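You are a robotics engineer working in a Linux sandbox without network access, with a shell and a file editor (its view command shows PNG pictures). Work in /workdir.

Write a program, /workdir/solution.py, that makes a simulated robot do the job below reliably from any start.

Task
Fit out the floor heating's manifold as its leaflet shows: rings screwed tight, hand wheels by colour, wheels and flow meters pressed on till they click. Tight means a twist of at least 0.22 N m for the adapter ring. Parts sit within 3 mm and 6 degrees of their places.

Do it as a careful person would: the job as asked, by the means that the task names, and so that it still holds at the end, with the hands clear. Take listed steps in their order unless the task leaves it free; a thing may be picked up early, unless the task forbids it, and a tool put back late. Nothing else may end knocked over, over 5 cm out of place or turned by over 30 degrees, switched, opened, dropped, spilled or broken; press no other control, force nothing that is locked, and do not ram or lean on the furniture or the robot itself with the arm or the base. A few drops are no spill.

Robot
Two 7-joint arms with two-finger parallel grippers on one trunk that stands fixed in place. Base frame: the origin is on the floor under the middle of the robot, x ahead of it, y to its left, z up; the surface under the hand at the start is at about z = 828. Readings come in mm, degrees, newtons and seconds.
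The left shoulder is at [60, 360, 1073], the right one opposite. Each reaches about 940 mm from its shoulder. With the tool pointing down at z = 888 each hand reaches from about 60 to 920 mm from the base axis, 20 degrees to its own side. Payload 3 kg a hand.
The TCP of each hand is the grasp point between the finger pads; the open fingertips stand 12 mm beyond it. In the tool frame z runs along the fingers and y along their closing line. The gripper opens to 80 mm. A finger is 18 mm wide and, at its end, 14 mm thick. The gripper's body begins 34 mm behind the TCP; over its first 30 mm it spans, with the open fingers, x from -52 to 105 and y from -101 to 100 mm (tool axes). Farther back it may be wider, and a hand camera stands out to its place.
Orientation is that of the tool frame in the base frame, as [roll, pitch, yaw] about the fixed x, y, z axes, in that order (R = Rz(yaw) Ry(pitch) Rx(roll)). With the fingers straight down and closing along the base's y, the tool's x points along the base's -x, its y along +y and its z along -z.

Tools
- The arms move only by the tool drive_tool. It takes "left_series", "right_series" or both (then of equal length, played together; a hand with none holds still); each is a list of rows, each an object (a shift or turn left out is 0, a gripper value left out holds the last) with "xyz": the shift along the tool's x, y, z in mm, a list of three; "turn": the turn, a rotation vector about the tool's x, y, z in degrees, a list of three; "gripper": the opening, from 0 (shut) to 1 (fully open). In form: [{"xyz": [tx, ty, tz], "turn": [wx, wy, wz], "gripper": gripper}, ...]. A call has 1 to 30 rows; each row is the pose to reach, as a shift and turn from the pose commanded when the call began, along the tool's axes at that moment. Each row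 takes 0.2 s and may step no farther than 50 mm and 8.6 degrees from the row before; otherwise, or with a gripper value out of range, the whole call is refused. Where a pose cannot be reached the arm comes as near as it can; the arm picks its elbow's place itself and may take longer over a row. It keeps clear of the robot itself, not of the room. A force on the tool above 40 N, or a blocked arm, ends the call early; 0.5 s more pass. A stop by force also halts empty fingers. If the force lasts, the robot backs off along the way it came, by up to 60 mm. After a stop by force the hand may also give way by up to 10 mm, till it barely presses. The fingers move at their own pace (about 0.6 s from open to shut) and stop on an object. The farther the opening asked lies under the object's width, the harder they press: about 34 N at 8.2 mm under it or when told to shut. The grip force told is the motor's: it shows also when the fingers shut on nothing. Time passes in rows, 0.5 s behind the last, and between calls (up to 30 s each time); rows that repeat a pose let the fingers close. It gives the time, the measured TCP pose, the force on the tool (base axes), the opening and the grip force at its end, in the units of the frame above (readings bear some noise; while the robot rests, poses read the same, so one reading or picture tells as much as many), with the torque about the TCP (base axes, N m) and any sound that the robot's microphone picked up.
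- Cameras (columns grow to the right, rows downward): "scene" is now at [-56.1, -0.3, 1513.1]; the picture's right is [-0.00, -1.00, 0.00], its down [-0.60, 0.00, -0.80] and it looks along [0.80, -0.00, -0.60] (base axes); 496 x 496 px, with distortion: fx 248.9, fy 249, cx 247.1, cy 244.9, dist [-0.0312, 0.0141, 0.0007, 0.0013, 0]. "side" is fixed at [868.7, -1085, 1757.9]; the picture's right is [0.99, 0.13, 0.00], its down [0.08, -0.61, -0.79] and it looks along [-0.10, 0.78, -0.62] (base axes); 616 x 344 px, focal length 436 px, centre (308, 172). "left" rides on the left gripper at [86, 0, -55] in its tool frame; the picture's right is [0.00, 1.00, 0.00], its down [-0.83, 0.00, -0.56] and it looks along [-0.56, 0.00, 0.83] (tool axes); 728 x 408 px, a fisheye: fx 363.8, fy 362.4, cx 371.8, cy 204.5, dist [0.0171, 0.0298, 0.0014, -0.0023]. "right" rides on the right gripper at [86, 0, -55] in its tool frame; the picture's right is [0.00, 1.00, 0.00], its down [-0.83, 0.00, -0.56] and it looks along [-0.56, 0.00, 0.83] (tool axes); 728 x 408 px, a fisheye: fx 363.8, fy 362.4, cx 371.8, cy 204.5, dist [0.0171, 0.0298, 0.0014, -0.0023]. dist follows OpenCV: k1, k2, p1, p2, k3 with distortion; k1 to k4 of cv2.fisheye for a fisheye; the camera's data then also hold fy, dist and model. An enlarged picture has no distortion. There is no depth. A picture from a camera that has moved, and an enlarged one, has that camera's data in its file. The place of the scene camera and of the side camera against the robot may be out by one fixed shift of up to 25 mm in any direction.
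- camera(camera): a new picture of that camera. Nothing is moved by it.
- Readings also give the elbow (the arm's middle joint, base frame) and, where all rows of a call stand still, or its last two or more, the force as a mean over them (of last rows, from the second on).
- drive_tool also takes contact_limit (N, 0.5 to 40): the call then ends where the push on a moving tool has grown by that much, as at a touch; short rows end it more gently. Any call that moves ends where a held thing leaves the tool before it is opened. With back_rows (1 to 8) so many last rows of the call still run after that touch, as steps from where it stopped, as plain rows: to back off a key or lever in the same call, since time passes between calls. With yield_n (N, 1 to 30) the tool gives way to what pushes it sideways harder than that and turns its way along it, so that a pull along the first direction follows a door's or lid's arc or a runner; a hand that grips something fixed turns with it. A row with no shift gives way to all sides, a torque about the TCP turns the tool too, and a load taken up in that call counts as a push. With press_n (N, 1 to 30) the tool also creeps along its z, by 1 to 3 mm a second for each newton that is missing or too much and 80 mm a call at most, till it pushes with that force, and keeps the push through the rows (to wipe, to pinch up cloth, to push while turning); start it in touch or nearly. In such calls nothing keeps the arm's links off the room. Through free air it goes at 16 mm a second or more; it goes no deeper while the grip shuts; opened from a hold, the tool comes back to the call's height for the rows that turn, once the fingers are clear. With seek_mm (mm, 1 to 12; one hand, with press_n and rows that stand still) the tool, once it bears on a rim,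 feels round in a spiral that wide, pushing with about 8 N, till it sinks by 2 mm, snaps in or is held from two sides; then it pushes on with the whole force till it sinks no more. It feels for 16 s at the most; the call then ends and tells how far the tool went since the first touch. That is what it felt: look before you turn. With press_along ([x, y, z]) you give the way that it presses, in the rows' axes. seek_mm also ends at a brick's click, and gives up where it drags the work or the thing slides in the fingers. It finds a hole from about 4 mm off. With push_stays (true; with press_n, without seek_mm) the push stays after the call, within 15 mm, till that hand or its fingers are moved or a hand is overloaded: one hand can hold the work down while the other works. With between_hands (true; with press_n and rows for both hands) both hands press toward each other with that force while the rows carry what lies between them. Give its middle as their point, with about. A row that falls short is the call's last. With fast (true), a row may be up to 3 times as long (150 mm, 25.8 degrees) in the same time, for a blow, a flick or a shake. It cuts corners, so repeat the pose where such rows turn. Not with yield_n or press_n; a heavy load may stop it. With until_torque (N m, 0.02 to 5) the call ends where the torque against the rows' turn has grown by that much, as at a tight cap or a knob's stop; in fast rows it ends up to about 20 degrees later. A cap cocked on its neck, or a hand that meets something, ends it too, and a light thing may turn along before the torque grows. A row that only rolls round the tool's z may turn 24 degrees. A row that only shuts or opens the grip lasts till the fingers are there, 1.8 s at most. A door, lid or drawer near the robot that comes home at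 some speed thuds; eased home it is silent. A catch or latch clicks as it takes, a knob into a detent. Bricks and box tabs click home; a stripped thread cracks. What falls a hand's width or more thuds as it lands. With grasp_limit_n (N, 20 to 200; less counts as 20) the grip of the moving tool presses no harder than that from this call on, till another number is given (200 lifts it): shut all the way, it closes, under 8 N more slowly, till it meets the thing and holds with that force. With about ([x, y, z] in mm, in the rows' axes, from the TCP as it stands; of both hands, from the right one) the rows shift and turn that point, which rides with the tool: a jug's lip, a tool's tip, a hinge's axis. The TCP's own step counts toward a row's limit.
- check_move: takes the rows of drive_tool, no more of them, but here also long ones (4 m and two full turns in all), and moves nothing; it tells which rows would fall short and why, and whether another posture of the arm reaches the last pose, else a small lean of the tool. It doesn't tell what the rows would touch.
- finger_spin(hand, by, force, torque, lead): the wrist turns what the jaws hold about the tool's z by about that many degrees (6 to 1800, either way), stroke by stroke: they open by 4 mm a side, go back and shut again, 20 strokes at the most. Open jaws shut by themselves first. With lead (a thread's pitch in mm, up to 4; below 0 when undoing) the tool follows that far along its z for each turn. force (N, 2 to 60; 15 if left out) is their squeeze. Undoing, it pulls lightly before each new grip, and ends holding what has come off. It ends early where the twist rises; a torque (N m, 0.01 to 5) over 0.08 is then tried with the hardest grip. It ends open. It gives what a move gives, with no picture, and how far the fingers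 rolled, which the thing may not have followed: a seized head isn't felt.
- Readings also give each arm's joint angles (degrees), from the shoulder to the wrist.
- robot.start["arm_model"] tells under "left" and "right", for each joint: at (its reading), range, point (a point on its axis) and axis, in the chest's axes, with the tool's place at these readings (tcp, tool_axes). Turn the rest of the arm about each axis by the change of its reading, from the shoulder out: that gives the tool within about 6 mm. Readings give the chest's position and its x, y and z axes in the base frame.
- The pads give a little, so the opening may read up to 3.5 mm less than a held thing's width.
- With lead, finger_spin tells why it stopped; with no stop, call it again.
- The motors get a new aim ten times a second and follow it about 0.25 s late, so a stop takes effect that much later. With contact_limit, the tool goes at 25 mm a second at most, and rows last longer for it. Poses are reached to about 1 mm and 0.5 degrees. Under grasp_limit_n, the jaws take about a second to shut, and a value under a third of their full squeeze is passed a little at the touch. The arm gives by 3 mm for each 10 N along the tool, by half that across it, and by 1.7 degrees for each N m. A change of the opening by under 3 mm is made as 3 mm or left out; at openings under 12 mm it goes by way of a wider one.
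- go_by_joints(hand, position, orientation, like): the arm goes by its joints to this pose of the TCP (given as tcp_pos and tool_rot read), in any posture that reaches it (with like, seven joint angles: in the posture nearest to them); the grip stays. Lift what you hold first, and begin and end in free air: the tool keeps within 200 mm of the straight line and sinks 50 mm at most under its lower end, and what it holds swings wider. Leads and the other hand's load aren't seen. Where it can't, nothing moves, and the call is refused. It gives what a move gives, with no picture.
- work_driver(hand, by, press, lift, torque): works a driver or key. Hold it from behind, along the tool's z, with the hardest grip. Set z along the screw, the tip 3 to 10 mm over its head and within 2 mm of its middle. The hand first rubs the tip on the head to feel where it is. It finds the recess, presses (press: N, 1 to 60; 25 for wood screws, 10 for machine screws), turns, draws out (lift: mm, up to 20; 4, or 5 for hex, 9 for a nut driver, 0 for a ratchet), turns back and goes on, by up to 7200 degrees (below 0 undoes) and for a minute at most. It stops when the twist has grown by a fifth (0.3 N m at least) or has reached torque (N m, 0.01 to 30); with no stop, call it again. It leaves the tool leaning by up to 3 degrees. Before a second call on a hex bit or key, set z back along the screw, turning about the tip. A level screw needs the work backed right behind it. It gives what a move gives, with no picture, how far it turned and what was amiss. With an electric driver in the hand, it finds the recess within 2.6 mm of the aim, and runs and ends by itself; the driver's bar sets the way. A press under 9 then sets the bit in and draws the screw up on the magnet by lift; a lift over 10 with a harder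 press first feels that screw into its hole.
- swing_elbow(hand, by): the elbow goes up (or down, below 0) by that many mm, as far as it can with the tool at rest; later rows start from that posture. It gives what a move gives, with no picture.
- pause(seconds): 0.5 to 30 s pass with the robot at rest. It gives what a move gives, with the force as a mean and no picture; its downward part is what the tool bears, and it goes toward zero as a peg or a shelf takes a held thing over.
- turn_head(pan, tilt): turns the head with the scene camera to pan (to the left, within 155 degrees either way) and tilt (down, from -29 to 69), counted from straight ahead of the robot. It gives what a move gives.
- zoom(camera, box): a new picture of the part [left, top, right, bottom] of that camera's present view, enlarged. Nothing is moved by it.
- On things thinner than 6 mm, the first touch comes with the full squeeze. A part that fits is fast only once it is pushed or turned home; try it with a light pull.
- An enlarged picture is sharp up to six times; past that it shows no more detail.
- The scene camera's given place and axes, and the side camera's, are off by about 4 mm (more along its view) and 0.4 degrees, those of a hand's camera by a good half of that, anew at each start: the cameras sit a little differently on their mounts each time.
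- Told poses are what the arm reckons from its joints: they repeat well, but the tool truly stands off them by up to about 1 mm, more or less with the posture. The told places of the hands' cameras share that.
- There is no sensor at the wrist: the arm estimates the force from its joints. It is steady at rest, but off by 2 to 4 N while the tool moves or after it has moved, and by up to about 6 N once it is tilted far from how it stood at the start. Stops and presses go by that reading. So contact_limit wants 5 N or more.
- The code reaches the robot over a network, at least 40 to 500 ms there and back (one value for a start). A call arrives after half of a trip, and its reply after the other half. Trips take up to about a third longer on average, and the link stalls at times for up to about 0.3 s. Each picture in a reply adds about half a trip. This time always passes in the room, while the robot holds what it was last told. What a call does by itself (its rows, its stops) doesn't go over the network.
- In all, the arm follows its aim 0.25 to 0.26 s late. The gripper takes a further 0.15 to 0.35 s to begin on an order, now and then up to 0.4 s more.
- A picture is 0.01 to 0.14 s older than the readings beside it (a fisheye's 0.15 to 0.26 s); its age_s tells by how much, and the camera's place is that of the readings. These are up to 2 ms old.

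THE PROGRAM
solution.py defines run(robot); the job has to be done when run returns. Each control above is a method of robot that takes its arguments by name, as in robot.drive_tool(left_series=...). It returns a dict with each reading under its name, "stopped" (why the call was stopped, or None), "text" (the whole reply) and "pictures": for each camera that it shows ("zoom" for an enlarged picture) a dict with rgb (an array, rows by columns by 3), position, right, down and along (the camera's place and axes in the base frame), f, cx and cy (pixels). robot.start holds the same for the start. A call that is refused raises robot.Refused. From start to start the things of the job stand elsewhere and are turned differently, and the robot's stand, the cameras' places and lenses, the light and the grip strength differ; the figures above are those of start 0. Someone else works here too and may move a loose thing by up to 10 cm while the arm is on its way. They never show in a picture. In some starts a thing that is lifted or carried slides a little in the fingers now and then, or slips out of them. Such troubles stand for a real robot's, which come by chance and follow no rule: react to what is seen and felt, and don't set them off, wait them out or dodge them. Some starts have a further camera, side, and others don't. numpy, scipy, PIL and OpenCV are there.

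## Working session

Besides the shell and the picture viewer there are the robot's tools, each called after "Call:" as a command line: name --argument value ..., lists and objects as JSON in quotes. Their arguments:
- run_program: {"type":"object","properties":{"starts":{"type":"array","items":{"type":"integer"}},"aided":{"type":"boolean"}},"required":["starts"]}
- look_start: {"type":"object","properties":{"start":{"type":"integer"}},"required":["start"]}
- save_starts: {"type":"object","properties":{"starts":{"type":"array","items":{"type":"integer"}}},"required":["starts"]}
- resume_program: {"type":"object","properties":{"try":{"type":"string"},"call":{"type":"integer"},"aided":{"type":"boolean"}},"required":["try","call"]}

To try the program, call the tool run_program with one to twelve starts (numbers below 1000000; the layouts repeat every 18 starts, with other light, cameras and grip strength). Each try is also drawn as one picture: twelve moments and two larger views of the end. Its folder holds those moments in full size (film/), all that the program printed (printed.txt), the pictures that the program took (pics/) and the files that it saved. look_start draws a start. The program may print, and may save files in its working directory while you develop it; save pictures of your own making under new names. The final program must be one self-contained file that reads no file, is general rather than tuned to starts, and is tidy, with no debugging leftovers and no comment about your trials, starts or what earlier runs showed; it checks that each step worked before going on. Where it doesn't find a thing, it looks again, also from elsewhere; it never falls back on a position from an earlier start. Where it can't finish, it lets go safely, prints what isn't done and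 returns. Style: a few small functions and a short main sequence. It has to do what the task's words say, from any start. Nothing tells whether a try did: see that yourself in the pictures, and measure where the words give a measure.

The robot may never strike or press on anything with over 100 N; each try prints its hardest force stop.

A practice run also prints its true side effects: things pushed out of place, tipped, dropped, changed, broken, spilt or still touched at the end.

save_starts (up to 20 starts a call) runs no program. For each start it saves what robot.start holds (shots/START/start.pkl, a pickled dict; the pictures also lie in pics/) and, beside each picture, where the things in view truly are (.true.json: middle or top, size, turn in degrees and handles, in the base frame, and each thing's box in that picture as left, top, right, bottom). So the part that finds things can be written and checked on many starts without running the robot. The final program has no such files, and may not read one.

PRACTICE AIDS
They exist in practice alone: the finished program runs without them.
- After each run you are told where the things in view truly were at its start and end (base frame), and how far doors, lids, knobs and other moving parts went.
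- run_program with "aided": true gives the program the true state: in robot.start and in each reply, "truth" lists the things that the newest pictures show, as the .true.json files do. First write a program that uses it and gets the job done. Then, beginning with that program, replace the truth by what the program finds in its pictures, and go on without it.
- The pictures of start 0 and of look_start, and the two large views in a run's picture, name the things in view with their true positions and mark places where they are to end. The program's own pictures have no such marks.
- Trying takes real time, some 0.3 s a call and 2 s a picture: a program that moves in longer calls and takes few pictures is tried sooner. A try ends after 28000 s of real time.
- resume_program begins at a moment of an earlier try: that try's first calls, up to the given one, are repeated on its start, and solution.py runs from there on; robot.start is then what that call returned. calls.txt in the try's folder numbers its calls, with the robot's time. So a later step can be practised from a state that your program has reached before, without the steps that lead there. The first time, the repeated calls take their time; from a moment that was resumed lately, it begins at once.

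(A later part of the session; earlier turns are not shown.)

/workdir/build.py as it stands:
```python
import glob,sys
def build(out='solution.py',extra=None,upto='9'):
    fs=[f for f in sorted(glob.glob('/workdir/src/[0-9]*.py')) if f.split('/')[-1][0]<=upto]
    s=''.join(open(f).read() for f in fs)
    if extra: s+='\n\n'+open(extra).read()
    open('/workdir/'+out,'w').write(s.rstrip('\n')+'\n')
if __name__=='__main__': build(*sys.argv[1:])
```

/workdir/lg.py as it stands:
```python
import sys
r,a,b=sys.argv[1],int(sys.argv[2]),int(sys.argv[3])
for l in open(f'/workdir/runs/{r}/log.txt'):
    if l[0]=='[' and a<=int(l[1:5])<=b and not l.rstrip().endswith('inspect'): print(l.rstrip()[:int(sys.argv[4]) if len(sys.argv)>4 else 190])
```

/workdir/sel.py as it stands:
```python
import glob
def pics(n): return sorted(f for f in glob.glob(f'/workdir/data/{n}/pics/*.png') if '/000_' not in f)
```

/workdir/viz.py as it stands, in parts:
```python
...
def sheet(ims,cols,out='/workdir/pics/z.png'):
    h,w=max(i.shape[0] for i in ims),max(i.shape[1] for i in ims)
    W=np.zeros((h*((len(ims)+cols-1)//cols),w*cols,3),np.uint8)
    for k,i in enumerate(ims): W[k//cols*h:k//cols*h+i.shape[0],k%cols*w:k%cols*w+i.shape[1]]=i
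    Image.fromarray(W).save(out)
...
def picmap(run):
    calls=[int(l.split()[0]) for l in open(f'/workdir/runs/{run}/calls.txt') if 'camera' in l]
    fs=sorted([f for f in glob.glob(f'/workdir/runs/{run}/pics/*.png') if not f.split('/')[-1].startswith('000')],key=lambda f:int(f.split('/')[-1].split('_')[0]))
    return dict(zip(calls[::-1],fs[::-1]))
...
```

Call:
run_program --starts '[66,68,70,63]'

```text
start 66: the program ran to its end; ended at 1206 s after 761 calls; force stops 0; side effects: none; picture: runs/035_start66/film.png
truly, at the start (base frame, mm): heating manifold middle [789.0, -10.0, 868.0], turned -92.0 degrees; valve insert middle [797.0, 314.0, 852.0], turned 161.0 degrees; valve insert middle [770.0, 366.0, 852.0], turned -25.0 degrees; valve insert middle [824.0, 364.0, 852.0], turned 148.0 degrees; valve insert middle [827.0, 187.0, 852.0], turned -77.0 degrees; adapter ring middle [719.0, 396.0, 840.0], turned -90.0 degrees; red hand wheel middle [729.0, -260.0, 852.0], turned 124.0 degrees; flow meter middle [845.0, -412.0, 844.0], turned 92.0 degrees; adapter ring middle [719.0, 332.0, 840.0], turned -90.0 degrees; yellow hand wheel middle [811.0, -322.0, 852.0], turned -88.0 degrees; flow meter middle [763.0, -450.0, 863.0], turned 84.0 degrees; adapter ring middle [719.0, 268.0, 840.0], turned -90.0 degrees; green hand wheel middle [707.0, -327.0, 852.0], turned -88.0 degrees; flow meter middle [740.0, -390.0, 863.0], turned -88.0 degrees; adapter ring middle [719.0, 204.0, 840.0], turned -90.0 degrees; blue hand wheel middle [808.0, -249.0, 852.0], turned -88.0 degrees
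truly, at the end (base frame, mm): heating manifold middle [747.0, -8.0, 868.0], turned -93.0 degrees; valve insert middle [790.0, 20.0, 908.0], turned 142.0 degrees; valve insert middle [787.0, -41.0, 908.0], turned -41.0 degrees; valve insert middle [783.0, -103.0, 908.0], turned 118.0 degrees; valve insert middle [794.0, 83.0, 908.0], turned -98.0 degrees; adapter ring middle [794.0, 83.0, 908.0], turned -57.0 degrees; red hand wheel middle [794.0, 83.0, 927.0], turned 131.0 degrees; flow meter middle [705.0, -99.0, 909.0], turned 161.0 degrees; adapter ring middle [783.0, -103.0, 908.0], turned -138.0 degrees; yellow hand wheel middle [790.0, 21.0, 927.0], turned -71.0 degrees; flow meter middle [709.0, -37.0, 909.0], turned 102.0 degrees; adapter ring middle [787.0, -41.0, 908.0], turned -118.0 degrees; green hand wheel middle [787.0, -41.0, 927.0], turned -47.0 degrees; flow meter middle [716.0, 87.0, 909.0], turned -59.0 degrees; adapter ring middle [790.0, 21.0, 908.0], turned -50.0 degrees; blue hand wheel middle [783.0, -103.0, 927.0], turned -39.0 degrees
TROUBLE 566 put_in the blue hand wheel does not find its seat
TROUBLE 624 fit the right hand did not get there: None
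TROUBLE 642 put_in the flow meter sits badly in the fingers
real 1795 cpu 71 sim 1206.2

start 68: the program ran to its end; ended at 1392 s after 854 calls; force stops 0; side effects: none; picture: runs/035_start68/film.png
truly, at the start (base frame, mm): heating manifold middle [808.0, -67.0, 868.0], turned -91.0 degrees; valve insert middle [851.0, 338.0, 852.0], turned 84.0 degrees; valve insert middle [785.0, 166.0, 852.0], turned -33.0 degrees; valve insert middle [683.0, 200.0, 852.0], turned 70.0 degrees; valve insert middle [858.0, 132.0, 852.0], turned 54.0 degrees; adapter ring middle [710.0, 358.0, 840.0], turned -56.0 degrees; red hand wheel middle [715.0, -303.0, 852.0], turned -86.0 degrees; flow meter middle [825.0, -411.0, 844.0], turned 139.0 degrees; adapter ring middle [728.0, 285.0, 840.0], turned -91.0 degrees; yellow hand wheel middle [813.0, -360.0, 852.0], turned -175.0 degrees; flow meter middle [827.0, -499.0, 844.0], turned 143.0 degrees; adapter ring middle [770.0, 232.0, 840.0], turned 9.0 degrees; green hand wheel middle [720.0, -376.0, 852.0], turned -86.0 degrees; flow meter middle [714.0, -453.0, 844.0], turned 109.0 degrees; adapter ring middle [726.0, 157.0, 840.0], turned -91.0 degrees; blue hand wheel middle [787.0, -298.0, 852.0], turned 158.0 degrees
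truly, at the end (base frame, mm): heating manifold middle [766.0, -66.0, 868.0], turned -92.0 degrees; valve insert middle [806.0, -99.0, 908.0], turned 47.0 degrees; valve insert middle [808.0, -37.0, 908.0], turned -36.0 degrees; valve insert middle [804.0, -160.0, 908.0], turned 80.0 degrees; valve insert middle [811.0, 25.0, 908.0], turned 32.0 degrees; adapter ring middle [811.0, 25.0, 908.0], turned 71.0 degrees; red hand wheel middle [811.0, 25.0, 927.0], turned -66.0 degrees; flow meter middle [729.0, -96.0, 909.0], turned -126.0 degrees; adapter ring middle [804.0, -161.0, 908.0], turned 136.0 degrees; yellow hand wheel middle [809.0, -37.0, 927.0], turned -101.0 degrees; flow meter middle [726.0, -158.0, 909.0], turned -180.0 degrees; adapter ring middle [807.0, -99.0, 908.0], turned -28.0 degrees; green hand wheel middle [807.0, -99.0, 927.0], turned 74.0 degrees; flow meter middle [731.0, -34.0, 909.0], turned -121.0 degrees; adapter ring middle [809.0, -37.0, 908.0], turned -57.0 degrees; blue hand wheel middle [804.0, -161.0, 927.0], turned -163.0 degrees
TROUBLE 119 put_in the valve insert does not find its seat
TROUBLE 555 fit the right hand did not get there: None
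TROUBLE 570 pick the fingers have not got the green hand wheel
TROUBLE 608 fit the right hand did not get there: None
real 2059 cpu 76 sim 1391.8

start 70: the program ran to its end; ended at 335 s after 222 calls; force stops 0; side effects: none; picture: runs/035_start70/film.png
truly, at the start (base frame, mm): heating manifold middle [790.0, 77.0, 868.0], turned -98.0 degrees; valve insert middle [840.0, 484.0, 852.0], turned -156.0 degrees; valve insert middle [768.0, 475.0, 852.0], turned 175.0 degrees; valve insert middle [844.0, 384.0, 852.0], turned 108.0 degrees; valve insert middle [852.0, 293.0, 852.0], turned -124.0 degrees; adapter ring middle [717.0, 511.0, 840.0], turned -89.0 degrees; red hand wheel middle [698.0, -157.0, 852.0], turned -92.0 degrees; flow meter middle [816.0, -324.0, 844.0], turned -161.0 degrees; adapter ring middle [722.0, 434.0, 840.0], turned -89.0 degrees; yellow hand wheel middle [795.0, -226.0, 852.0], turned 44.0 degrees; flow meter middle [772.0, -368.0, 863.0], turned 24.0 degrees; adapter ring middle [723.0, 370.0, 840.0], turned -89.0 degrees; green hand wheel middle [695.0, -230.0, 852.0], turned -92.0 degrees; flow meter middle [723.0, -296.0, 863.0], turned -92.0 degrees; adapter ring middle [723.0, 306.0, 840.0], turned -89.0 degrees; blue hand wheel middle [802.0, -161.0, 852.0], turned -92.0 degrees
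truly, at the end (base frame, mm): heating manifold middle [751.0, 84.0, 868.0], turned -98.0 degrees; valve insert middle [797.0, 109.0, 908.0], turned -130.0 degrees; valve insert middle [789.0, 48.0, 908.0], turned 155.0 degrees; valve insert middle [780.0, -14.0, 908.0], turned 87.0 degrees; valve insert middle [798.0, 245.0, 840.0], turned -157.0 degrees; adapter ring middle [717.0, 511.0, 840.0], turned -89.0 degrees; red hand wheel middle [698.0, -157.0, 852.0], turned -92.0 degrees; flow meter middle [816.0, -324.0, 844.0], turned -161.0 degrees; adapter ring middle [722.0, 434.0, 840.0], turned -89.0 degrees; yellow hand wheel middle [795.0, -226.0, 852.0], turned 44.0 degrees; flow meter middle [772.0, -368.0, 863.0], turned 24.0 degrees; adapter ring middle [723.0, 370.0, 840.0], turned -89.0 degrees; green hand wheel middle [695.0, -230.0, 852.0], turned -92.0 degrees; flow meter middle [723.0, -296.0, 863.0], turned -92.0 degrees; adapter ring middle [723.0, 306.0, 840.0], turned -89.0 degrees; blue hand wheel middle [802.0, -161.0, 852.0], turned -92.0 degrees
TROUBLE 94 pick the valve insert has slipped out of the fingers
TROUBLE 161 nudge the left hand finds no room to push the valve insert free
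TROUBLE 166 nudge the left hand finds no room to push the valve insert free
TROUBLE 171 nudge the left hand finds no room to push the valve insert free
TROUBLE 176 nudge the left hand finds no room to push the valve insert free
TROUBLE 181 nudge the left hand finds no room to push the valve insert free
TROUBLE 185 nudge the left hand finds no room to push the valve insert free
TROUBLE 190 nudge the left hand finds no room to push the valve insert free
TROUBLE 195 nudge the left hand finds no room to push the valve insert free
TROUBLE 220 fetch no valve insert is to be found
Stopped, because no valve insert is to be found. Not done: valve insert at station 1, adapter ring at station 4, adapter ring at station 3, adapter ring at station 2, adapter ring at station 1, tightening at station 1, tightening at station 2, tightening at station 3, tightening at station 4, red hand wheel at station 1, yellow hand wheel at station 2, green hand wheel at station 3, blue hand wheel at station 4, flow meter at station 1, flow meter at station 2, flow meter at station 3, flow meter at station 4.
real 357 cpu 46 sim 335.0

start 63: the program ran to its end; ended at 1355 s after 801 calls; force stops 0; side effects: none; picture: runs/035_start63/film.png
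truly, at the start (base frame, mm): heating manifold middle [732.0, -74.0, 868.0], turned -88.0 degrees; valve insert middle [805.0, 221.0, 852.0], turned -4.0 degrees; valve insert middle [724.0, 155.0, 852.0], turned 82.0 degrees; valve insert middle [632.0, 181.0, 852.0], turned -170.0 degrees; valve insert middle [723.0, 208.0, 852.0], turned 85.0 degrees; adapter ring middle [657.0, 334.0, 840.0], turned -83.0 degrees; red hand wheel middle [656.0, -311.0, 852.0], turned -87.0 degrees; flow meter middle [796.0, -432.0, 844.0], turned -85.0 degrees; adapter ring middle [665.0, 271.0, 840.0], turned -83.0 degrees; yellow hand wheel middle [763.0, -380.0, 852.0], turned -87.0 degrees; flow meter middle [723.0, -468.0, 844.0], turned -172.0 degrees; adapter ring middle [672.0, 207.0, 840.0], turned -83.0 degrees; green hand wheel middle [660.0, -384.0, 852.0], turned -87.0 degrees; flow meter middle [670.0, -453.0, 844.0], turned -85.0 degrees; adapter ring middle [680.0, 144.0, 840.0], turned -83.0 degrees; blue hand wheel middle [760.0, -307.0, 852.0], turned -87.0 degrees
truly, at the end (base frame, mm): heating manifold middle [730.0, -70.0, 868.0], turned -88.0 degrees; valve insert middle [768.0, 24.0, 908.0], turned -9.0 degrees; valve insert middle [773.0, -99.0, 908.0], turned 76.0 degrees; valve insert middle [771.0, -38.0, 908.0], turned 180.0 degrees; valve insert middle [776.0, -161.0, 908.0], turned 70.0 degrees; adapter ring middle [768.0, 25.0, 908.0], turned -66.0 degrees; red hand wheel middle [768.0, 25.0, 927.0], turned -69.0 degrees; flow meter middle [698.0, -164.0, 909.0], turned 177.0 degrees; adapter ring middle [776.0, -161.0, 908.0], turned 103.0 degrees; yellow hand wheel middle [771.0, -37.0, 927.0], turned -21.0 degrees; flow meter middle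 [695.0, -103.0, 909.0], turned 155.0 degrees; adapter ring middle [773.0, -99.0, 908.0], turned -137.0 degrees; green hand wheel middle [773.0, -99.0, 927.0], turned -22.0 degrees; flow meter middle [693.0, -41.0, 909.0], turned -82.0 degrees; adapter ring middle [771.0, -37.0, 908.0], turned -78.0 degrees; blue hand wheel middle [776.0, -161.0, 927.0], turned -49.0 degrees
real 2013 cpu 77 sim 1354.6
```

```bash
cd /workdir && python3 lg.py 035_start70 78 112 220; python3 lg.py 035_start70 155 222 220 | head -50; ls runs/035_start70/film
```

```text
[  80  128]   view_manifold <[751.1  83.6 828. ] y-7.8 s1.83>
[  80  128]   see/confirm d[-1.2  0.3  0. ] turn 0.0 s1.26
[  80  128] -- done step 3
[  80  128] fit valve insert 2
[  84  135]   inspect <valve insert [851.  293.7 832. ] t0 b0 s1.44>
[  84  135]   survey ada[722. 434.]t0:2.10 ada[723. 370.]t0:2.07 ada[723. 306.]t0:2.00 ada[718. 511.]t0:1.95 val[768. 474.]t0:1.39 val[841. 484.]t0:1.33 val[851. 294.]t0:1.44
[  84  135]   pick left <opt 0.4 at [851.  293.7 871.6] h-0 lean12 span15+16>
[  86  138]     see/pick d[-0.4  0.4  0. ] turn 0.0 s1.48
[  90  143]     feel_to False miss [-0.8  0.2 -0.2] F[-0.5 -0.9  1.1]
[  93  147]     set_jaws 0 w14.1 F[0.5 0.4 2.1]
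[  94  148]     * drive_tool [850.6, 294.0, 936.2] [179.8, 11.9, -179.9] F [1.6, -1.8, -0.7] M [-0.05, 0.14, -0.13] w 0.0 g 3.3 q4 71.2 stopped in row 3 (left hand): the held thing left the tool; the commanded pose is no
[  94  148]     TROUBLE the valve insert has slipped out of the fingers
[  95  150] fit valve insert 2
[  99  156]   inspect <valve insert [783.1 259.  835.7] t79 b-44 s1.05>
[  99  156]   survey ada[722. 370.]t0:2.11 ada[722. 435.]t0:2.05 ada[723. 306.]t0:2.00 ada[717. 511.]t0:1.92 val[768. 474.]t0:1.37 val[839. 484.]t0:1.26 val[783. 259.]t79:1.05
[  99  156]   pick left <opt 0.4 at [767.6 474.2 871.6] h-0 lean12 span15+16>
[ 101  161]     see/pick d[-0.3 -0.1  0. ] turn 0.0 s1.60
[ 103  164]     feel_to False miss [ 0.2 -0.3  0.4] F[ 1.1 -0.9  2.2]
[ 107  169]     set_jaws 0 w14.1 F[ 1.3 -0.5  0.7]
[ 108  170]   put_in left 2
[ 108  170]     choose fit the valve insert <opt 0.2 at [788.5  47.2 927.6] h-20 lean12 span15+10>
[ 110  173]     view_manifold <[751.2  83.  828. ] y-7.9 s1.81>
[ 110  173]     see/held d[ 0.3 -0.1  0.1] foot[ 0.3 -0.1  0.1] turn 0.1 s0.58
[ 110  173]     choose fit the valve insert <opt 0.2 at [788.2  46.6 927.4] h-20 lean12 span15+10>
[ 157  234]   view_manifold <[751.   83.6 828. ] y-7.9 s1.84>
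[ 157  234]   see/confirm d[ 0.  -0.1  0. ] turn 0.0 s1.29
[ 157  234] -- done step 5
[ 157  234] fit valve insert 0
[ 161  240]   inspect <valve insert [783.4 259.6 835.7] t79 b-43 s1.03>
[ 161  240]   survey ada[722. 435.]t0:2.11 ada[723. 370.]t0:2.09 ada[723. 306.]t0:2.01 ada[718. 512.]t0:1.97 val[783. 260.]t79:1.03
[ 161  240]   nudge left <valve insert [783.4 259.6 835.7] t79 b-43 s1.03>
[ 161  240]     TROUBLE the left hand finds no room to push the valve insert free
[ 162  242] fit valve insert 0
[ 166  248]   inspect <valve insert [783.5 259.9 835.7] t79 b-44 s1.01>
[ 166  248]   survey ada[722. 370.]t0:2.09 ada[722. 434.]t0:2.08 ada[723. 306.]t0:2.06 ada[717. 511.]t0:1.96 val[783. 260.]t79:1.01
[ 166  248]   nudge left <valve insert [783.5 259.9 835.7] t79 b-44 s1.01>
[ 166  248]     TROUBLE the left hand finds no room to push the valve insert free
[ 167  250] fit valve insert 0
[ 171  255]   inspect <valve insert [783.3 259.8 835.7] t79 b-44 s1.06>
[ 171  255]   survey ada[723. 371.]t0:2.09 ada[722. 435.]t0:2.06 ada[723. 307.]t0:1.99 ada[717. 512.]t0:1.95 val[783. 260.]t79:1.06
[ 171  255]   nudge left <valve insert [783.3 259.8 835.7] t79 b-44 s1.06>
[ 171  255]     TROUBLE the left hand finds no room to push the valve insert free
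[ 172  257] fit valve insert 0
[ 176  263]   inspect <valve insert [783.4 258.7 835.7] t79 b-44 s1.10>
[ 176  263]   survey ada[722. 434.]t0:2.08 ada[722. 370.]t0:2.05 ada[723. 306.]t0:2.02 ada[718. 511.]t0:1.96 val[783. 259.]t79:1.10
[ 176  263]   nudge left <valve insert [783.4 258.7 835.7] t79 b-44 s1.10>
[ 176  263]     TROUBLE the left hand finds no room to push the valve insert free
[ 177  266] fit valve insert 0
[ 181  271]   inspect <valve insert [783.2 259.1 835.7] t79 b-43 s0.86>
[ 181  271]   survey ada[723. 370.]t0:2.08 ada[722. 435.]t0:2.08 ada[723. 306.]t0:2.04 ada[717. 511.]t0:1.95 val[783. 259.]t79:0.86
[ 181  271]   nudge left <valve insert [783.2 259.1 835.7] t79 b-43 s0.86>
[ 181  271]     TROUBLE the left hand finds no room to push the valve insert free
[ 181  271] fit valve insert 0
[ 185  278]   inspect <valve insert [784.5 258.6 835.7] t79 b-44 s0.98>
[ 185  278]   survey ada[723. 435.]t0:2.10 ada[723. 370.]t0:2.09 ada[724. 306.]t0:2.01 ada[718. 512.]t0:1.95 val[785. 259.]t79:0.98
[ 185  278]   nudge left <valve insert [784.5 258.6 835.7] t79 b-44 s0.98>
[ 185  278]     TROUBLE the left hand finds no room to push the valve insert free
[ 186  281] fit valve insert 0
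[ 190  286]   inspect <valve insert [783.5 258.9 835.7] t79 b-45 s0.97>
[ 190  286]   survey ada[723. 370.]t0:2.09 ada[722. 435.]t0:2.07 ada[723. 306.]t0:1.99 ada[718. 512.]t0:1.90 val[783. 259.]t79:0.97
[ 190  286]   nudge left <valve insert [783.5 258.9 835.7] t79 b-45 s0.97>
[ 190  286]     TROUBLE the left hand finds no room to push the valve insert free
[ 191  288] fit valve insert 0
[ 195  294]   inspect <valve insert [783.9 259.6 835.7] t79 b-45 s0.92>
[ 195  294]   survey ada[722. 434.]t0:2.09 ada[723. 370.]t0:2.08 ada[723. 306.]t0:2.03 ada[717. 512.]t0:1.97 val[784. 260.]t79:0.92
[ 195  294]   nudge left <valve insert [783.9 259.6 835.7] t79 b-45 s0.92>
[ 195  294]     TROUBLE the left hand finds no room to push the valve insert free
[ 196  296] fit valve insert 0
[ 220  330]   survey ada[722. 434.]t0:2.09 ada[723. 370.]t0:2.08 ada[723. 306.]t0:2.00 ada[718. 511.]t0:1.94
[ 220  330]   TROUBLE no valve insert is to be found
00_0s.png
01_23s.png
02_50s.png
03_69s.png
04_87s.png
05_111s.png
06_135s.png
07_173s.png
08_205s.png
09_242s.png
10_301s.png
11_335s.png
```

```bash
cd /workdir && python3 lg.py 035_start66 555 580 900 | cut -c1-200; python3 lg.py 035_start66 620 660 1500;
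```

```text
[ 555  904]     view_manifold <[748.3  -7.5 828. ] y-3.9 s1.16>
[ 555  904]     see/held d[0.1 0.1 0. ] foot[0.2 0.2 0. ] turn -0.2 s0.40
[ 555  904]     choose fit the blue hand wheel <opt 0.0 at [ 783.8 -103.1  937.2] h30 lean0 span42+10>
[ 560  912]     feel_to False miss [ 1.  -0.5 -0.6] F[ 0.5 -0.4  0.6]
[ 564  915]     see/held d[ 1.   0.6 -6. ] foot[ 0.7  0.4 -6. ] turn 0.8 s0.60
[ 565  916]     feel_to True miss [ 0.5  0.1 11.9] F[ 0.6 -1.8  1.6]
[ 566  921]     * drive_tool [783.3, -104.3, 942.5] [179.9, 0.8, -150.6] F [0.4, -0.3, 0.5] M [-0.07, -0.12, 0.07] w 40.9 g 25.9 q4 64.6 stopped in row 2 (right hand): it sank and bears again, or is h
[ 566  921]     TROUBLE the blue hand wheel does not find its seat
[ 567  922] fit blue hand wheel 3
[ 567  922]   put_in right 3
[ 567  922]     choose fit the blue hand wheel <opt 0.1 at [ 783.1 -104.1  943.2] h50 lean1 span42+10>
[ 569  924]     view_manifold <[748.2  -7.6 828. ] y-3.9 s1.16>
[ 569  924]     see/held d[ 0.4  0.5 -6.2] foot[ 0.2  0.3 -6.2] turn 0.8 s0.68
[ 569  924]     choose fit the blue hand wheel <opt 0.1 at [ 783.3 -104.   943.4] h50 lean1 span42+10>
[ 574  932]     feel_to False miss [-0.2  0.5 -0.3] F[0.4 0.7 1.1]
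[ 578  935]     see/held d[ 0.5  0.7 -5.9] foot[ 0.3  0.5 -5.9] turn 0.8 s0.61
[ 579  937]     feel_to True miss [-0.2  0.1  5.8] F[ 0.  -0.7  1.4]
[ 580  938]   * drive_tool [783.2, -103.9, 942.0] [-179.7, 0.9, -130.3] F [-0.8, -1.1, 5.5] M [0.02, 0.02, 0.18] w 40.9 g 26.0 q4 64.9  []
[ 620 1007]   * drive_tool [716.5, 86.7, 921.3] [-180.0, 14.8, -160.6] F [11.8, -4.8, 15.5] M [-0.21, -0.02, 0.15] w 15.8 g 27.3 q4 74.4  ['heard: snap']
[ 621 1008]   * drive_tool [715.4, 86.4, 921.5] [179.9, 14.6, -160.5] F [15.1, -0.8, 1.9] M [0.08, -0.05, 0.23] w 15.8 g 26.7 q4 74.7  []
[ 621 1008]   press_home [715.4  86.4 921.5] F[15.1 -0.8  1.9]
[ 623 1011]   set_jaws 32 w31.6 F[ 0.7 -0.5  0.4]
[ 624 1012]   TROUBLE the right hand did not get there: None clock: 1011.8 | left_tcp_pos: [430.5, 420.6, 1128.7] | left_tool_rot: [180.0, 0.0, 179.9] | left_force: [0.0, 0.4, 0.2] | left_moment: [0.09, -0.1, 0.08] | left_width: 46.5 | left_grip_force: 0.0 | left_joint angles: [-7.1, -33.0, -1.8, 142.0, -1.0, 70.9, -8.4] | left_elbow: [-42.0, 349.9, 1383.1] | right_tcp_pos: [709.7, 89.8, 984.2] | right_tool_rot: [179.6, 14.0, -160.6] | right_force: [0.1, 0.0, -0.5] | right_moment: [-0.09, -0.09, -0.04] | right_width: 31.6 | right_grip_force: 0.0 | right_joint angles: [31.6, 42.3, 5.3, 72.7, -8.8, 51.9, 20.3] | right_elbow: [289.0, -209.9, 1251.2] | right joints allow a turn about the tool's z of: [110.0, -240.0] | chest position: [-0.1, 0.1, 1073.1] | chest axes: [[1.0, 0.0, 0.0], [0.0, 1.0, 0.0], [0.0, 0.0, 1.0]] | head pan, tilt: [-1.1, 35.3]
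[ 625 1013] fit flow meter 0
[ 627 1016]   view_manifold <[746.8  -7.3 828. ] y-3.3 s1.90>
[ 627 1016]   see/confirm d[-0.5 -0.2  0. ] turn 0.0 s1.83
[ 627 1016] -- done step 19
[ 627 1016] fit flow meter 1
[ 631 1022]   inspect <flow meter [ 848.8 -442.9  847.9] t97 b93 s1.39>
[ 631 1022]   survey flo[ 707. -444.]t0:1.65 flo[ 763. -449.]t0:1.44 flo[ 849. -443.]t97:1.39
[ 631 1022]   pick right <opt 0.2 at [ 706.6 -443.6  876. ] h-0 lean0 span16+16>
[ 633 1027]     see/pick d[-0.2 -0.6  0. ] turn 0.0 s1.75
[ 637 1033]     feel_to False miss [ 0.3 -0.   0. ] F[0.5 0.1 0.9]
[ 639 1035]     set_jaws 0 w16.1 F[0.6 0.1 0.7]
[ 640 1036]   put_in right 1
[ 640 1036]     choose fit the flow meter <opt 0.0 at [712.4  25.7 922.5] h20 lean0 span16+10>
[ 642 1040]     view_manifold <[747.   -7.9 828. ] y-3.2 s1.70>
[ 642 1040]     see/held d[ 10.4   4.  -12. ] foot[ 12.    4.6 -12. ] turn -3.0 s0.53
[ 642 1040]     TROUBLE the flow meter sits badly in the fingers
[ 642 1040] fit flow meter 1
[ 642 1040]   put_in right 1
[ 642 1040]     choose fit the flow meter <opt 0.0 at [703.4  21.6 935.1] h20 lean3 span16+10>
[ 644 1042]     view_manifold <[746.5  -7.8 828. ] y-3.2 s1.66>
[ 644 1042]     see/held d[1.1 0.4 1. ] foot[1.5 0.6 1.1] turn -0.9 s0.38
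[ 644 1042]     choose fit the flow meter <opt 0.0 at [711.   24.8 921.8] h20 lean1 span16+10>
[ 649 1050]     feel_to False miss [ 0.2 -0.2 -0.1] F[ 0.5 -0.9  1.1]
[ 651 1051]     see/held d[  3.3   1.4 -17.1] foot[  2.7   1.2 -17.1] turn 1.2 s0.49
[ 652 1053]     feel_to True miss [0.4 0.3 7.5] F[ 0.5 -1.4  2.3]
[ 653 1054]   * drive_tool [711.2, 25.0, 922.2] [-179.8, -0.4, -160.1] F [-1.3, -1.6, 5.7] M [0.06, -0.04, 0.03] w 16.1 g 26.6 q4 68.4  []
[ 654 1055]   * drive_tool [711.2, 25.1, 922.2] [-179.8, -0.2, -160.1] F [0.2, -1.6, 7.5] M [0.08, -0.06, 0.03] w 16.1 g 26.9 q4 68.7  []
[ 655 1055]   * drive_tool [711.3, 25.1, 922.1] [-179.8, -0.2, -160.1] F [-1.4, -2.7, 12.5] M [0.04, -0.02, 0.04] w 16.1 g 27.1 q4 68.7  []
[ 656 1056]   * drive_tool [711.5, 25.2, 922.1] [-179.8, -0.1, -160.1] F [-2.1, -3.2, 15.3] M [0.03, -0.01, 0.04] w 16.1 g 27.0 q4 68.6  []
[ 657 1057]   * drive_tool [711.7, 25.2, 922.0] [-179.8, -0.1, -160.1] F [-3.1, -3.9, 18.6] M [0.02, 0.03, 0.03] w 16.1 g 26.6 q4 68.6  []
[ 658 1058]   * drive_tool [711.8, 25.3, 921.9] [-179.8, 0.0, -160.1] F [-5.1, -4.9, 23.2] M [-0.02, 0.07, 0.03] w 16.1 g 26.6 q4 68.6  []
[ 659 1059]   * drive_tool [711.5, 24.7, 920.9] [-179.9, 0.3, -160.2] F [-4.3, -6.0, 23.7] M [0.14, 0.07, 0.04] w 16.1 g 27.0 q4 69.4  ['heard: snap']
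[ 660 1060]   * drive_tool [711.4, 24.7, 920.8] [-179.9, -0.2, -160.1] F [5.5, 0.6, -3.2] M [0.19, -0.11, 0.05] w 16.1 g 27.4 q4 68.9  []
[ 660 1060]   press_home [711.4  24.7 920.8] F[ 5.5  0.6 -3.2]
```

```bash
cd /workdir && python3 lg.py 035_start66 590 621 200; python3 lg.py 035_start68 100 135 260; python3 lg.py 035_start68 535 610 700 | cut -c1-700 | sed -E 's/left_tcp_pos.*right_tcp_pos/R/; s/right_joint angles.*//' | cut -c1-210
```

```text
[ 593  954]   inspect <flow meter [ 847.8 -443.6  847.9] t97 b95 s1.39>
[ 593  954]   survey flo[ 740. -390.]t0:1.71 flo[ 707. -444.]t0:1.63 flo[ 763. -450.]t0:1.45 flo[ 848. -444.]t97:1.39
[ 593  954]   pick right <opt 0.4 at [ 739.8 -389.9  877.6] h-0 lean12 span16+16>
[ 595  959]     see/pick d[-0.3  0.3  0. ] turn 0.0 s1.77
[ 599  966]     feel_to False miss [-0.2  0.6  0.3] F[ 0.4 -1.   1.4]
[ 603  970]     set_jaws 0 w16.1 F[ 0.4 -0.8  0.4]
[ 604  971]   put_in right 0
[ 604  971]     choose fit the flow meter <opt 0.2 at [718.3  87.3 924.1] h20 lean12 span16+10>
[ 606  975]     view_manifold <[748.4  -8.2 828. ] y-3.9 s1.75>
[ 606  975]     see/held d[0.5 0.2 0.2] foot[-0.6 -0.2  0.3] turn 2.0 s0.45
[ 606  975]     choose fit the flow meter <opt 0.2 at [717.7  86.7 923.8] h20 lean14 span16+10>
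[ 611  982]     feel_to False miss [-0.2  0.2  0.4] F[-0.2 -1.1  0.8]
[ 615  985]     see/held d[0.4 0.2 0.8] foot[-0.1 -0.   0.7] turn 1.0 s0.46
[ 616  987]     feel_to True miss [-0.4 -0.4 17.6] F[-0.3 -0.8  0.7]
[ 617 1005]     * drive_tool [715.5, 86.3, 922.9] [-180.0, 15.0, -160.5] F [11.5, -3.2, 7.6] M [0.09, -0.16, 0.1] w 15.8 g 27.0 q4 75.0  ['the right tool went since the first touch: [-1.8, -0.1, -0.9]
[ 618 1005]   * drive_tool [715.5, 86.4, 922.8] [-180.0, 15.0, -160.5] F [10.4, -3.8, 10.2] M [0.08, -0.12, 0.08] w 15.8 g 26.8 q4 75.0  []
[ 619 1006]   * drive_tool [715.4, 86.5, 922.6] [180.0, 15.0, -160.6] F [9.5, -4.5, 13.1] M [0.06, -0.12, 0.1] w 15.8 g 27.3 q4 75.0  []
[ 620 1007]   * drive_tool [716.5, 86.7, 921.3] [-180.0, 14.8, -160.6] F [11.8, -4.8, 15.5] M [-0.21, -0.02, 0.15] w 15.8 g 27.3 q4 74.4  ['heard: snap']
[ 621 1008]   * drive_tool [715.4, 86.4, 921.5] [179.9, 14.6, -160.5] F [15.1, -0.8, 1.9] M [0.08, -0.05, 0.23] w 15.8 g 26.7 q4 74.7  []
[ 621 1008]   press_home [715.4  86.4 921.5] F[15.1 -0.8  1.9]
[ 100  165]     see/pick d[-2.7  1.7  0. ] turn 0.0 s1.21
[ 102  169]     feel_to False miss [-0.1 -0.   0.7] F[-0.2  0.4  0.9]
[ 106  173]     set_jaws 0 w14.1 F[ 0.7 -0.1 -0.6]
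[ 107  174]   put_in left 2
[ 107  174]     choose fit the valve insert <opt 1.5 at [806.8 -98.  929. ] h-20 lean36 span15+10>
[ 109  178]     view_manifold <[766.4 -66.  828. ] y-1.7 s1.62>
[ 109  178]     see/held d[-0.4  0.2 -0.6] foot[-0.8  0.3 -0.4] turn 1.1 s0.45
[ 109  178]     choose fit the valve insert <opt 1.6 at [807.3 -98.1 929.7] h-20 lean37 span15+10>
[ 113  184]     feel_to False miss [-0.4  0.5 -0.4] F[1.4 0.7 1.3]
[ 117  187]     see/held d[ 0.2 -0.1 -0.7] foot[ 0.1 -0.1 -0.7] turn 0.2 s0.43
[ 117  187]     see/check_aim d[-2.2  1.5  0. ] turn 0.0 s1.80
[ 118  189]     feel_to True miss [ 0.4 -0.9 25.8] F[ 0.7 -0.4  0.3]
[ 119  205]     * drive_tool [801.7, -97.4, 942.4] [180.0, 37.1, 160.4] F [1.5, -0.1, -0.1] M [0.24, 0.1, 0.12] w 14.1 g 23.3 q4 65.5 stopped in row 2 (left hand): it sank and bears again, or is held from two sides; the commanded pose is now the measured one [
[ 119  205]     TROUBLE the valve insert does not find its seat
[ 120  206] fit valve insert 2
[ 120  206]   put_in left 2
[ 120  206]     choose fit the valve insert <opt 1.6 at [807.3 -98.  929.7] h-40 lean36 span15+10>
[ 122  209]     view_manifold <[765.9 -65.4 828. ] y-1.7 s1.65>
[ 122  209]     see/held d[ 1.1 -0.9  1.3] foot[ 1.5 -1.3  1. ] turn -1.9 s0.35
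[ 122  209]     choose fit the valve insert <opt 2.1 at [806.8 -97.6 927.2] h-40 lean34 span15+10>
[ 127  216]     feel_to False miss [ 0.5 -0.3  0.2] F[-0.1  1.   1.4]
[ 131  219]     see/held d[ 0.6 -0.5  1.9] foot[ 0.9 -0.8  1.9] turn -1.3 s0.33
[ 131  219]     see/check_aim d[-0.8  1.8  0. ] turn 0.0 s1.85
[ 132  221]     feel_to True miss [-0.  -0.4 25.5] F[1.2 0.3 2.3]
[ 133  227]     * drive_tool [804.7, -97.8, 926.2] [179.5, 33.7, 139.9] F [0.7, 0.4, 2.1] M [0.14, 0.25, 0.17] w 14.1 g 23.1 q4 61.2 stopped in row 2 (left hand): it sank and bears again, or is held from two sides; the commanded pose is now the measured one ['
[ 135  230]   set_jaws 31 w31.0 F[0.9 0.3 1.5]
[ 535  930]     view_manifold <[766.3 -66.5 828. ] y-1.3 s1.40>
[ 535  930]     see/held d[0.8 0.7 1. ] foot[0.7 0.6 1. ] turn 0.7 s0.48
[ 535  930]     choose fit the yellow hand wheel <opt 0.2 at [808.2 -37.1 937.6] h40 lean13 span42+10>
[ 538  935]     feel_to False miss [ 0.1  0.2 -0. ] F[ 0.3 -0.2  1. ]
[ 542  938]     see/held d[0.4 0.3 1.8] foot[0.4 0.3 1.8] turn 0.1 s0.54
[ 543  940]     feel_to True miss [0.4 0.4 5.5] F[1.3 0.3 0.1]
[ 544  941]   * drive_tool [808.7, -36.6, 936.0] [179.9, 12.9, -140.1] F [1.1, 0.2, 3.0] M [-0.07, 0.1, -0.09] w 42.2 g 22.7 q4 61.3  []
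[ 545  942]   * drive_tool [809.0, -36.5, 935.9] [179.9, 13.0, -140.1] F [0.5, -0.1, 6.8] M [-0.09, 0.14, -0.09] w 42.2 g 23.4 q4 61.2  []
[ 546  942]   * drive_tool [808.8, -36.7, 935.9] [179.9, 13.2, -140.1] F [1.5, 0.4, 9.4] M [-0.03, 0.13, -0.06] w 42.2 g 23.0 q4 61.7  []
[ 547  943]   * drive_tool [809.1, -36.6, 935.8] [-180.0, 13.4, -140.0] F [0.7, 0.8, 14.2] M [-0.07, 0.06, -0.07] w 42.2 g 22.9 q4 61.8  []
[ 548  944]   * drive_tool [809.4, -36.6, 935.7] [-180.0, 13.5, -140.0] F [0.2, 0.6, 16.9] M [-0.09, 0.05, -0.07] w 42.2 g 23.3 q4 61.9  []
[ 549  945]   * drive_tool [809.6, -36.6, 935.6] [-179.9, 13.6, -140.0] F [-0.5, 0.3, 19.6] M [-0.09, 0.04, -0.07] w 42.2 g 23.1 q4 62.0  []
[ 550  946]   * drive_tool [809.6, -36.2, 933.8] [-179.9, 13.6, -140.0] F [1.6, 0.7, 10.6] M [-0.13, 0.12, -0.05] w 42.5 g 21.8 q4 62.0  []
[ 551  946]   * drive_tool [809.2, -36.5, 929.9] [179.8, 13.5, -140.0] F [0.2, -0.7, 18.6] M [0.14, 0.33, 0.03] w 42.5 g 23.0 q4 61.9  ['heard: snap']
[ 552  948]   * drive_tool [809.2, -36.5, 930.0] [179.8, 12.8, -140.0] F [10.2, 3.7, -10.4] M [0.12, 0.06, 0.03] w 42.2 g 23.2 q4 61.3  []
[ 552  948]   press_home [809.2 -36.5 930. ] F[ 10.2   3.7 -10.4]
[ 554  951]   set_jaws 58 w57.2 F[ 1.5 -0.6 -0.2]
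[ 555  952]   TROUBLE the right hand did not get there: None clock: 951.8 | R: [807.9, -36.3, 1002.9] | right_tool_rot: [-179.9, 13.0, -139.9] | right_force: [0.9, -0.8, 0.2] | right_moment: [-0.02, -0.1, 0.28]
[ 555  952] fit yellow hand wheel 1
[ 557  955]   view_manifold <[766.3 -67.2 828. ] y-1.7 s1.81>
[ 557  955]   see/confirm d[-0.6 -0.2  0. ] turn 0.0 s1.72
[ 557  955] -- done step 16
[ 557  955] fit green hand wheel 2
[ 559  959]   survey gre[ 721. -377.]t0:1.95 blu[ 787. -299.]t0:1.92 flo[ 750. -510.]t0:1.63 flo[ 856. -404.]t97:1.42 flo[ 857. -489.]t97:1.36 flo[ 745. -449.]t97:1.33
[ 559  959]   pick right <opt 0.4 at [ 720.6 -377.   862.6] h-0 lean12 span42+16>
[ 561  962]     see/pick d[1.2 0.7 0. ] turn 0.0 s1.76
[ 565  968]     feel_to False miss [-0.8  0.3 -0.4] F[ 0.3 -1.3 -0.6]
[ 569  973]     set_jaws 0 w0.0 F[ 0.   0.3 -0.3]
[ 570  975]     set_jaws 58 w57.9 F[ 0.   0.3 -0.3]
[ 570  975]     TROUBLE the fingers have not got the green hand wheel
[ 571  976] fit green hand wheel 2
[ 573  978]   survey blu[ 787. -297.]t0:1.86 gre[ 797. -340.]t0:1.82 flo[ 750. -510.]t0:1.56 flo[ 856. -404.]t97:1.44 flo[ 856. -489.]t97:1.35 flo[ 745. -448.]t97:1.33
[ 573  978]   pick right <opt 0.6 at [ 797.1 -340.3  862.6] h-48 lean12 span42+16>
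[ 575  983]     see/pick d[-0.7 -0.8  0. ] turn 0.0 s1.82
[ 579  988]     feel_to False miss [-0.2 -1.1 -0.4] F[ 0.6 -0.8 -0.1]
[ 583  993]     set_jaws 0 w41.8 F[ 1.1 -0.6 -0.2]
[ 584  994]   put_in right 2
[ 584  994]     choose fit the green hand wheel <opt 0.2 at [807.4 -99.4 938.8] h40 lean12 span42+10>
[ 587 1000]     view_manifold <[766.4 -67.3 828. ] y-1.9 s1.30>
[ 587 1000]     see/held d[0.2 0.1 0.5] foot[0.1 0.1 0.5] turn 0.4 s0.36
[ 587 1000]     choose fit the green hand wheel <opt 0.2 at [807.2 -99.9 938.3] h40 lean12 span42+10>
[ 592 1008]     feel_to False miss [0.2 0.4 0.7] F[ 1.3 -0.8 -0.1]
[ 596 1011]     see/held d[0.5 0.4 1. ] foot[0.3 0.2 1. ] turn 0.8 s0.41
[ 597 1012]     feel_to True miss [-0.   1.3  5.7] F[2.8 1.5 0.7]
[ 598 1013]   * drive_tool [807.1, -98.7, 937.0] [179.9, 12.8, -139.9] F [2.6, 2.8, 3.1] M [0.04, 0.08, -0.14] w 41.8 g 23.3 q4 71.9  []
[ 599 1014]   * drive_tool [807.2, -98.7, 936.7] [-180.0, 12.8, -139.9] F [1.9, 2.5, 7.1] M [0.0, 0.13, -0.13] w 41.8 g 23.2 q4 71.9  []
[ 600 1015]   * drive_tool [807.4, -98.7, 936.6] [-180.0, 12.8, -139.9] F [0.9, 2.1, 10.1] M [-0.01, 0.16, -0.13] w 41.8 g 22.7 q4 71.8  []
[ 601 1016]   * drive_tool [807.6, -98.7, 936.5] [-180.0, 12.9, -139.9] F [0.2, 1.9, 12.9] M [-0.03, 0.15, -0.13] w 41.8 g 23.3 q4 71.9  []
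[ 602 1016]   * drive_tool [807.6, -98.7, 936.4] [-179.9, 13.2, -139.9] F [0.9, 1.4, 16.1] M [0.04, 0.11, -0.12] w 41.8 g 23.6 q4 72.2  []
[ 603 1017]   * drive_tool [807.7, -98.7, 936.1] [-179.9, 13.2, -139.9] F [0.1, 0.8, 18.7] M [0.06, 0.14, -0.12] w 41.8 g 22.4 q4 72.2  []
[ 604 1018]   * drive_tool [807.5, -97.9, 933.0] [-180.0, 13.2, -139.6] F [-0.6, 1.8, 18.0] M [0.16, 0.16, -0.14] w 41.8 g 22.9 q4 72.3  ['heard: snap']
[ 605 1020]   * drive_tool [807.5, -97.9, 932.7] [179.9, 12.5, -139.7] F [6.7, 4.0, -6.4] M [0.12, 0.0, -0.14] w 41.6 g 22.7 q4 71.6  []
[ 605 1020]   press_home [807.5 -97.9 932.7] F[ 6.7  4.  -6.4]
[ 607 1022]   set_jaws 58 w57.6 F[ 1.9 -1.1  0.1]
[ 608 1023]   TROUBLE the right hand did not get there: None clock: 1023.3 | R: [807.4, -100.1, 1003.9] | right_tool_rot: [179.9, 12.5, -139.8] | right_force: [1.1, -0.7, 0.0] | right_moment: [0.2, -0.07, -0.07
[ 608 1023] fit green hand wheel 2
[ 610 1026]   view_manifold <[765.7 -67.8 828. ] y-2.0 s1.86>
[ 610 1026]   see/confirm d[-0.9  0.2  0. ] turn 0.0 s1.85
[ 610 1026] -- done step 17
[ 610 1026] fit blue hand wheel 3
```

```bash
cd /workdir && python3 -c "
from viz import *
m=picmap('035_start70'); print(sorted(m)[:60])
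ims=[np.array(Image.open(m[c]).convert('RGB')) for c in (97,99)]
sheet(ims,1)"
```

```text
[4, 7, 9, 11, 13, 16, 18, 20, 22, 24, 26, 38, 51, 53, 55, 64, 73, 80, 82, 84, 86, 97, 99, 101, 110, 119, 125, 127, 129, 131, 142, 151, 157, 159, 161, 164, 166, 169, 171, 174, 176, 179, 181, 183, 185, 188, 190, 193, 195, 198, 200, 202, 204, 206, 208, 210, 212, 214, 216, 218]
```

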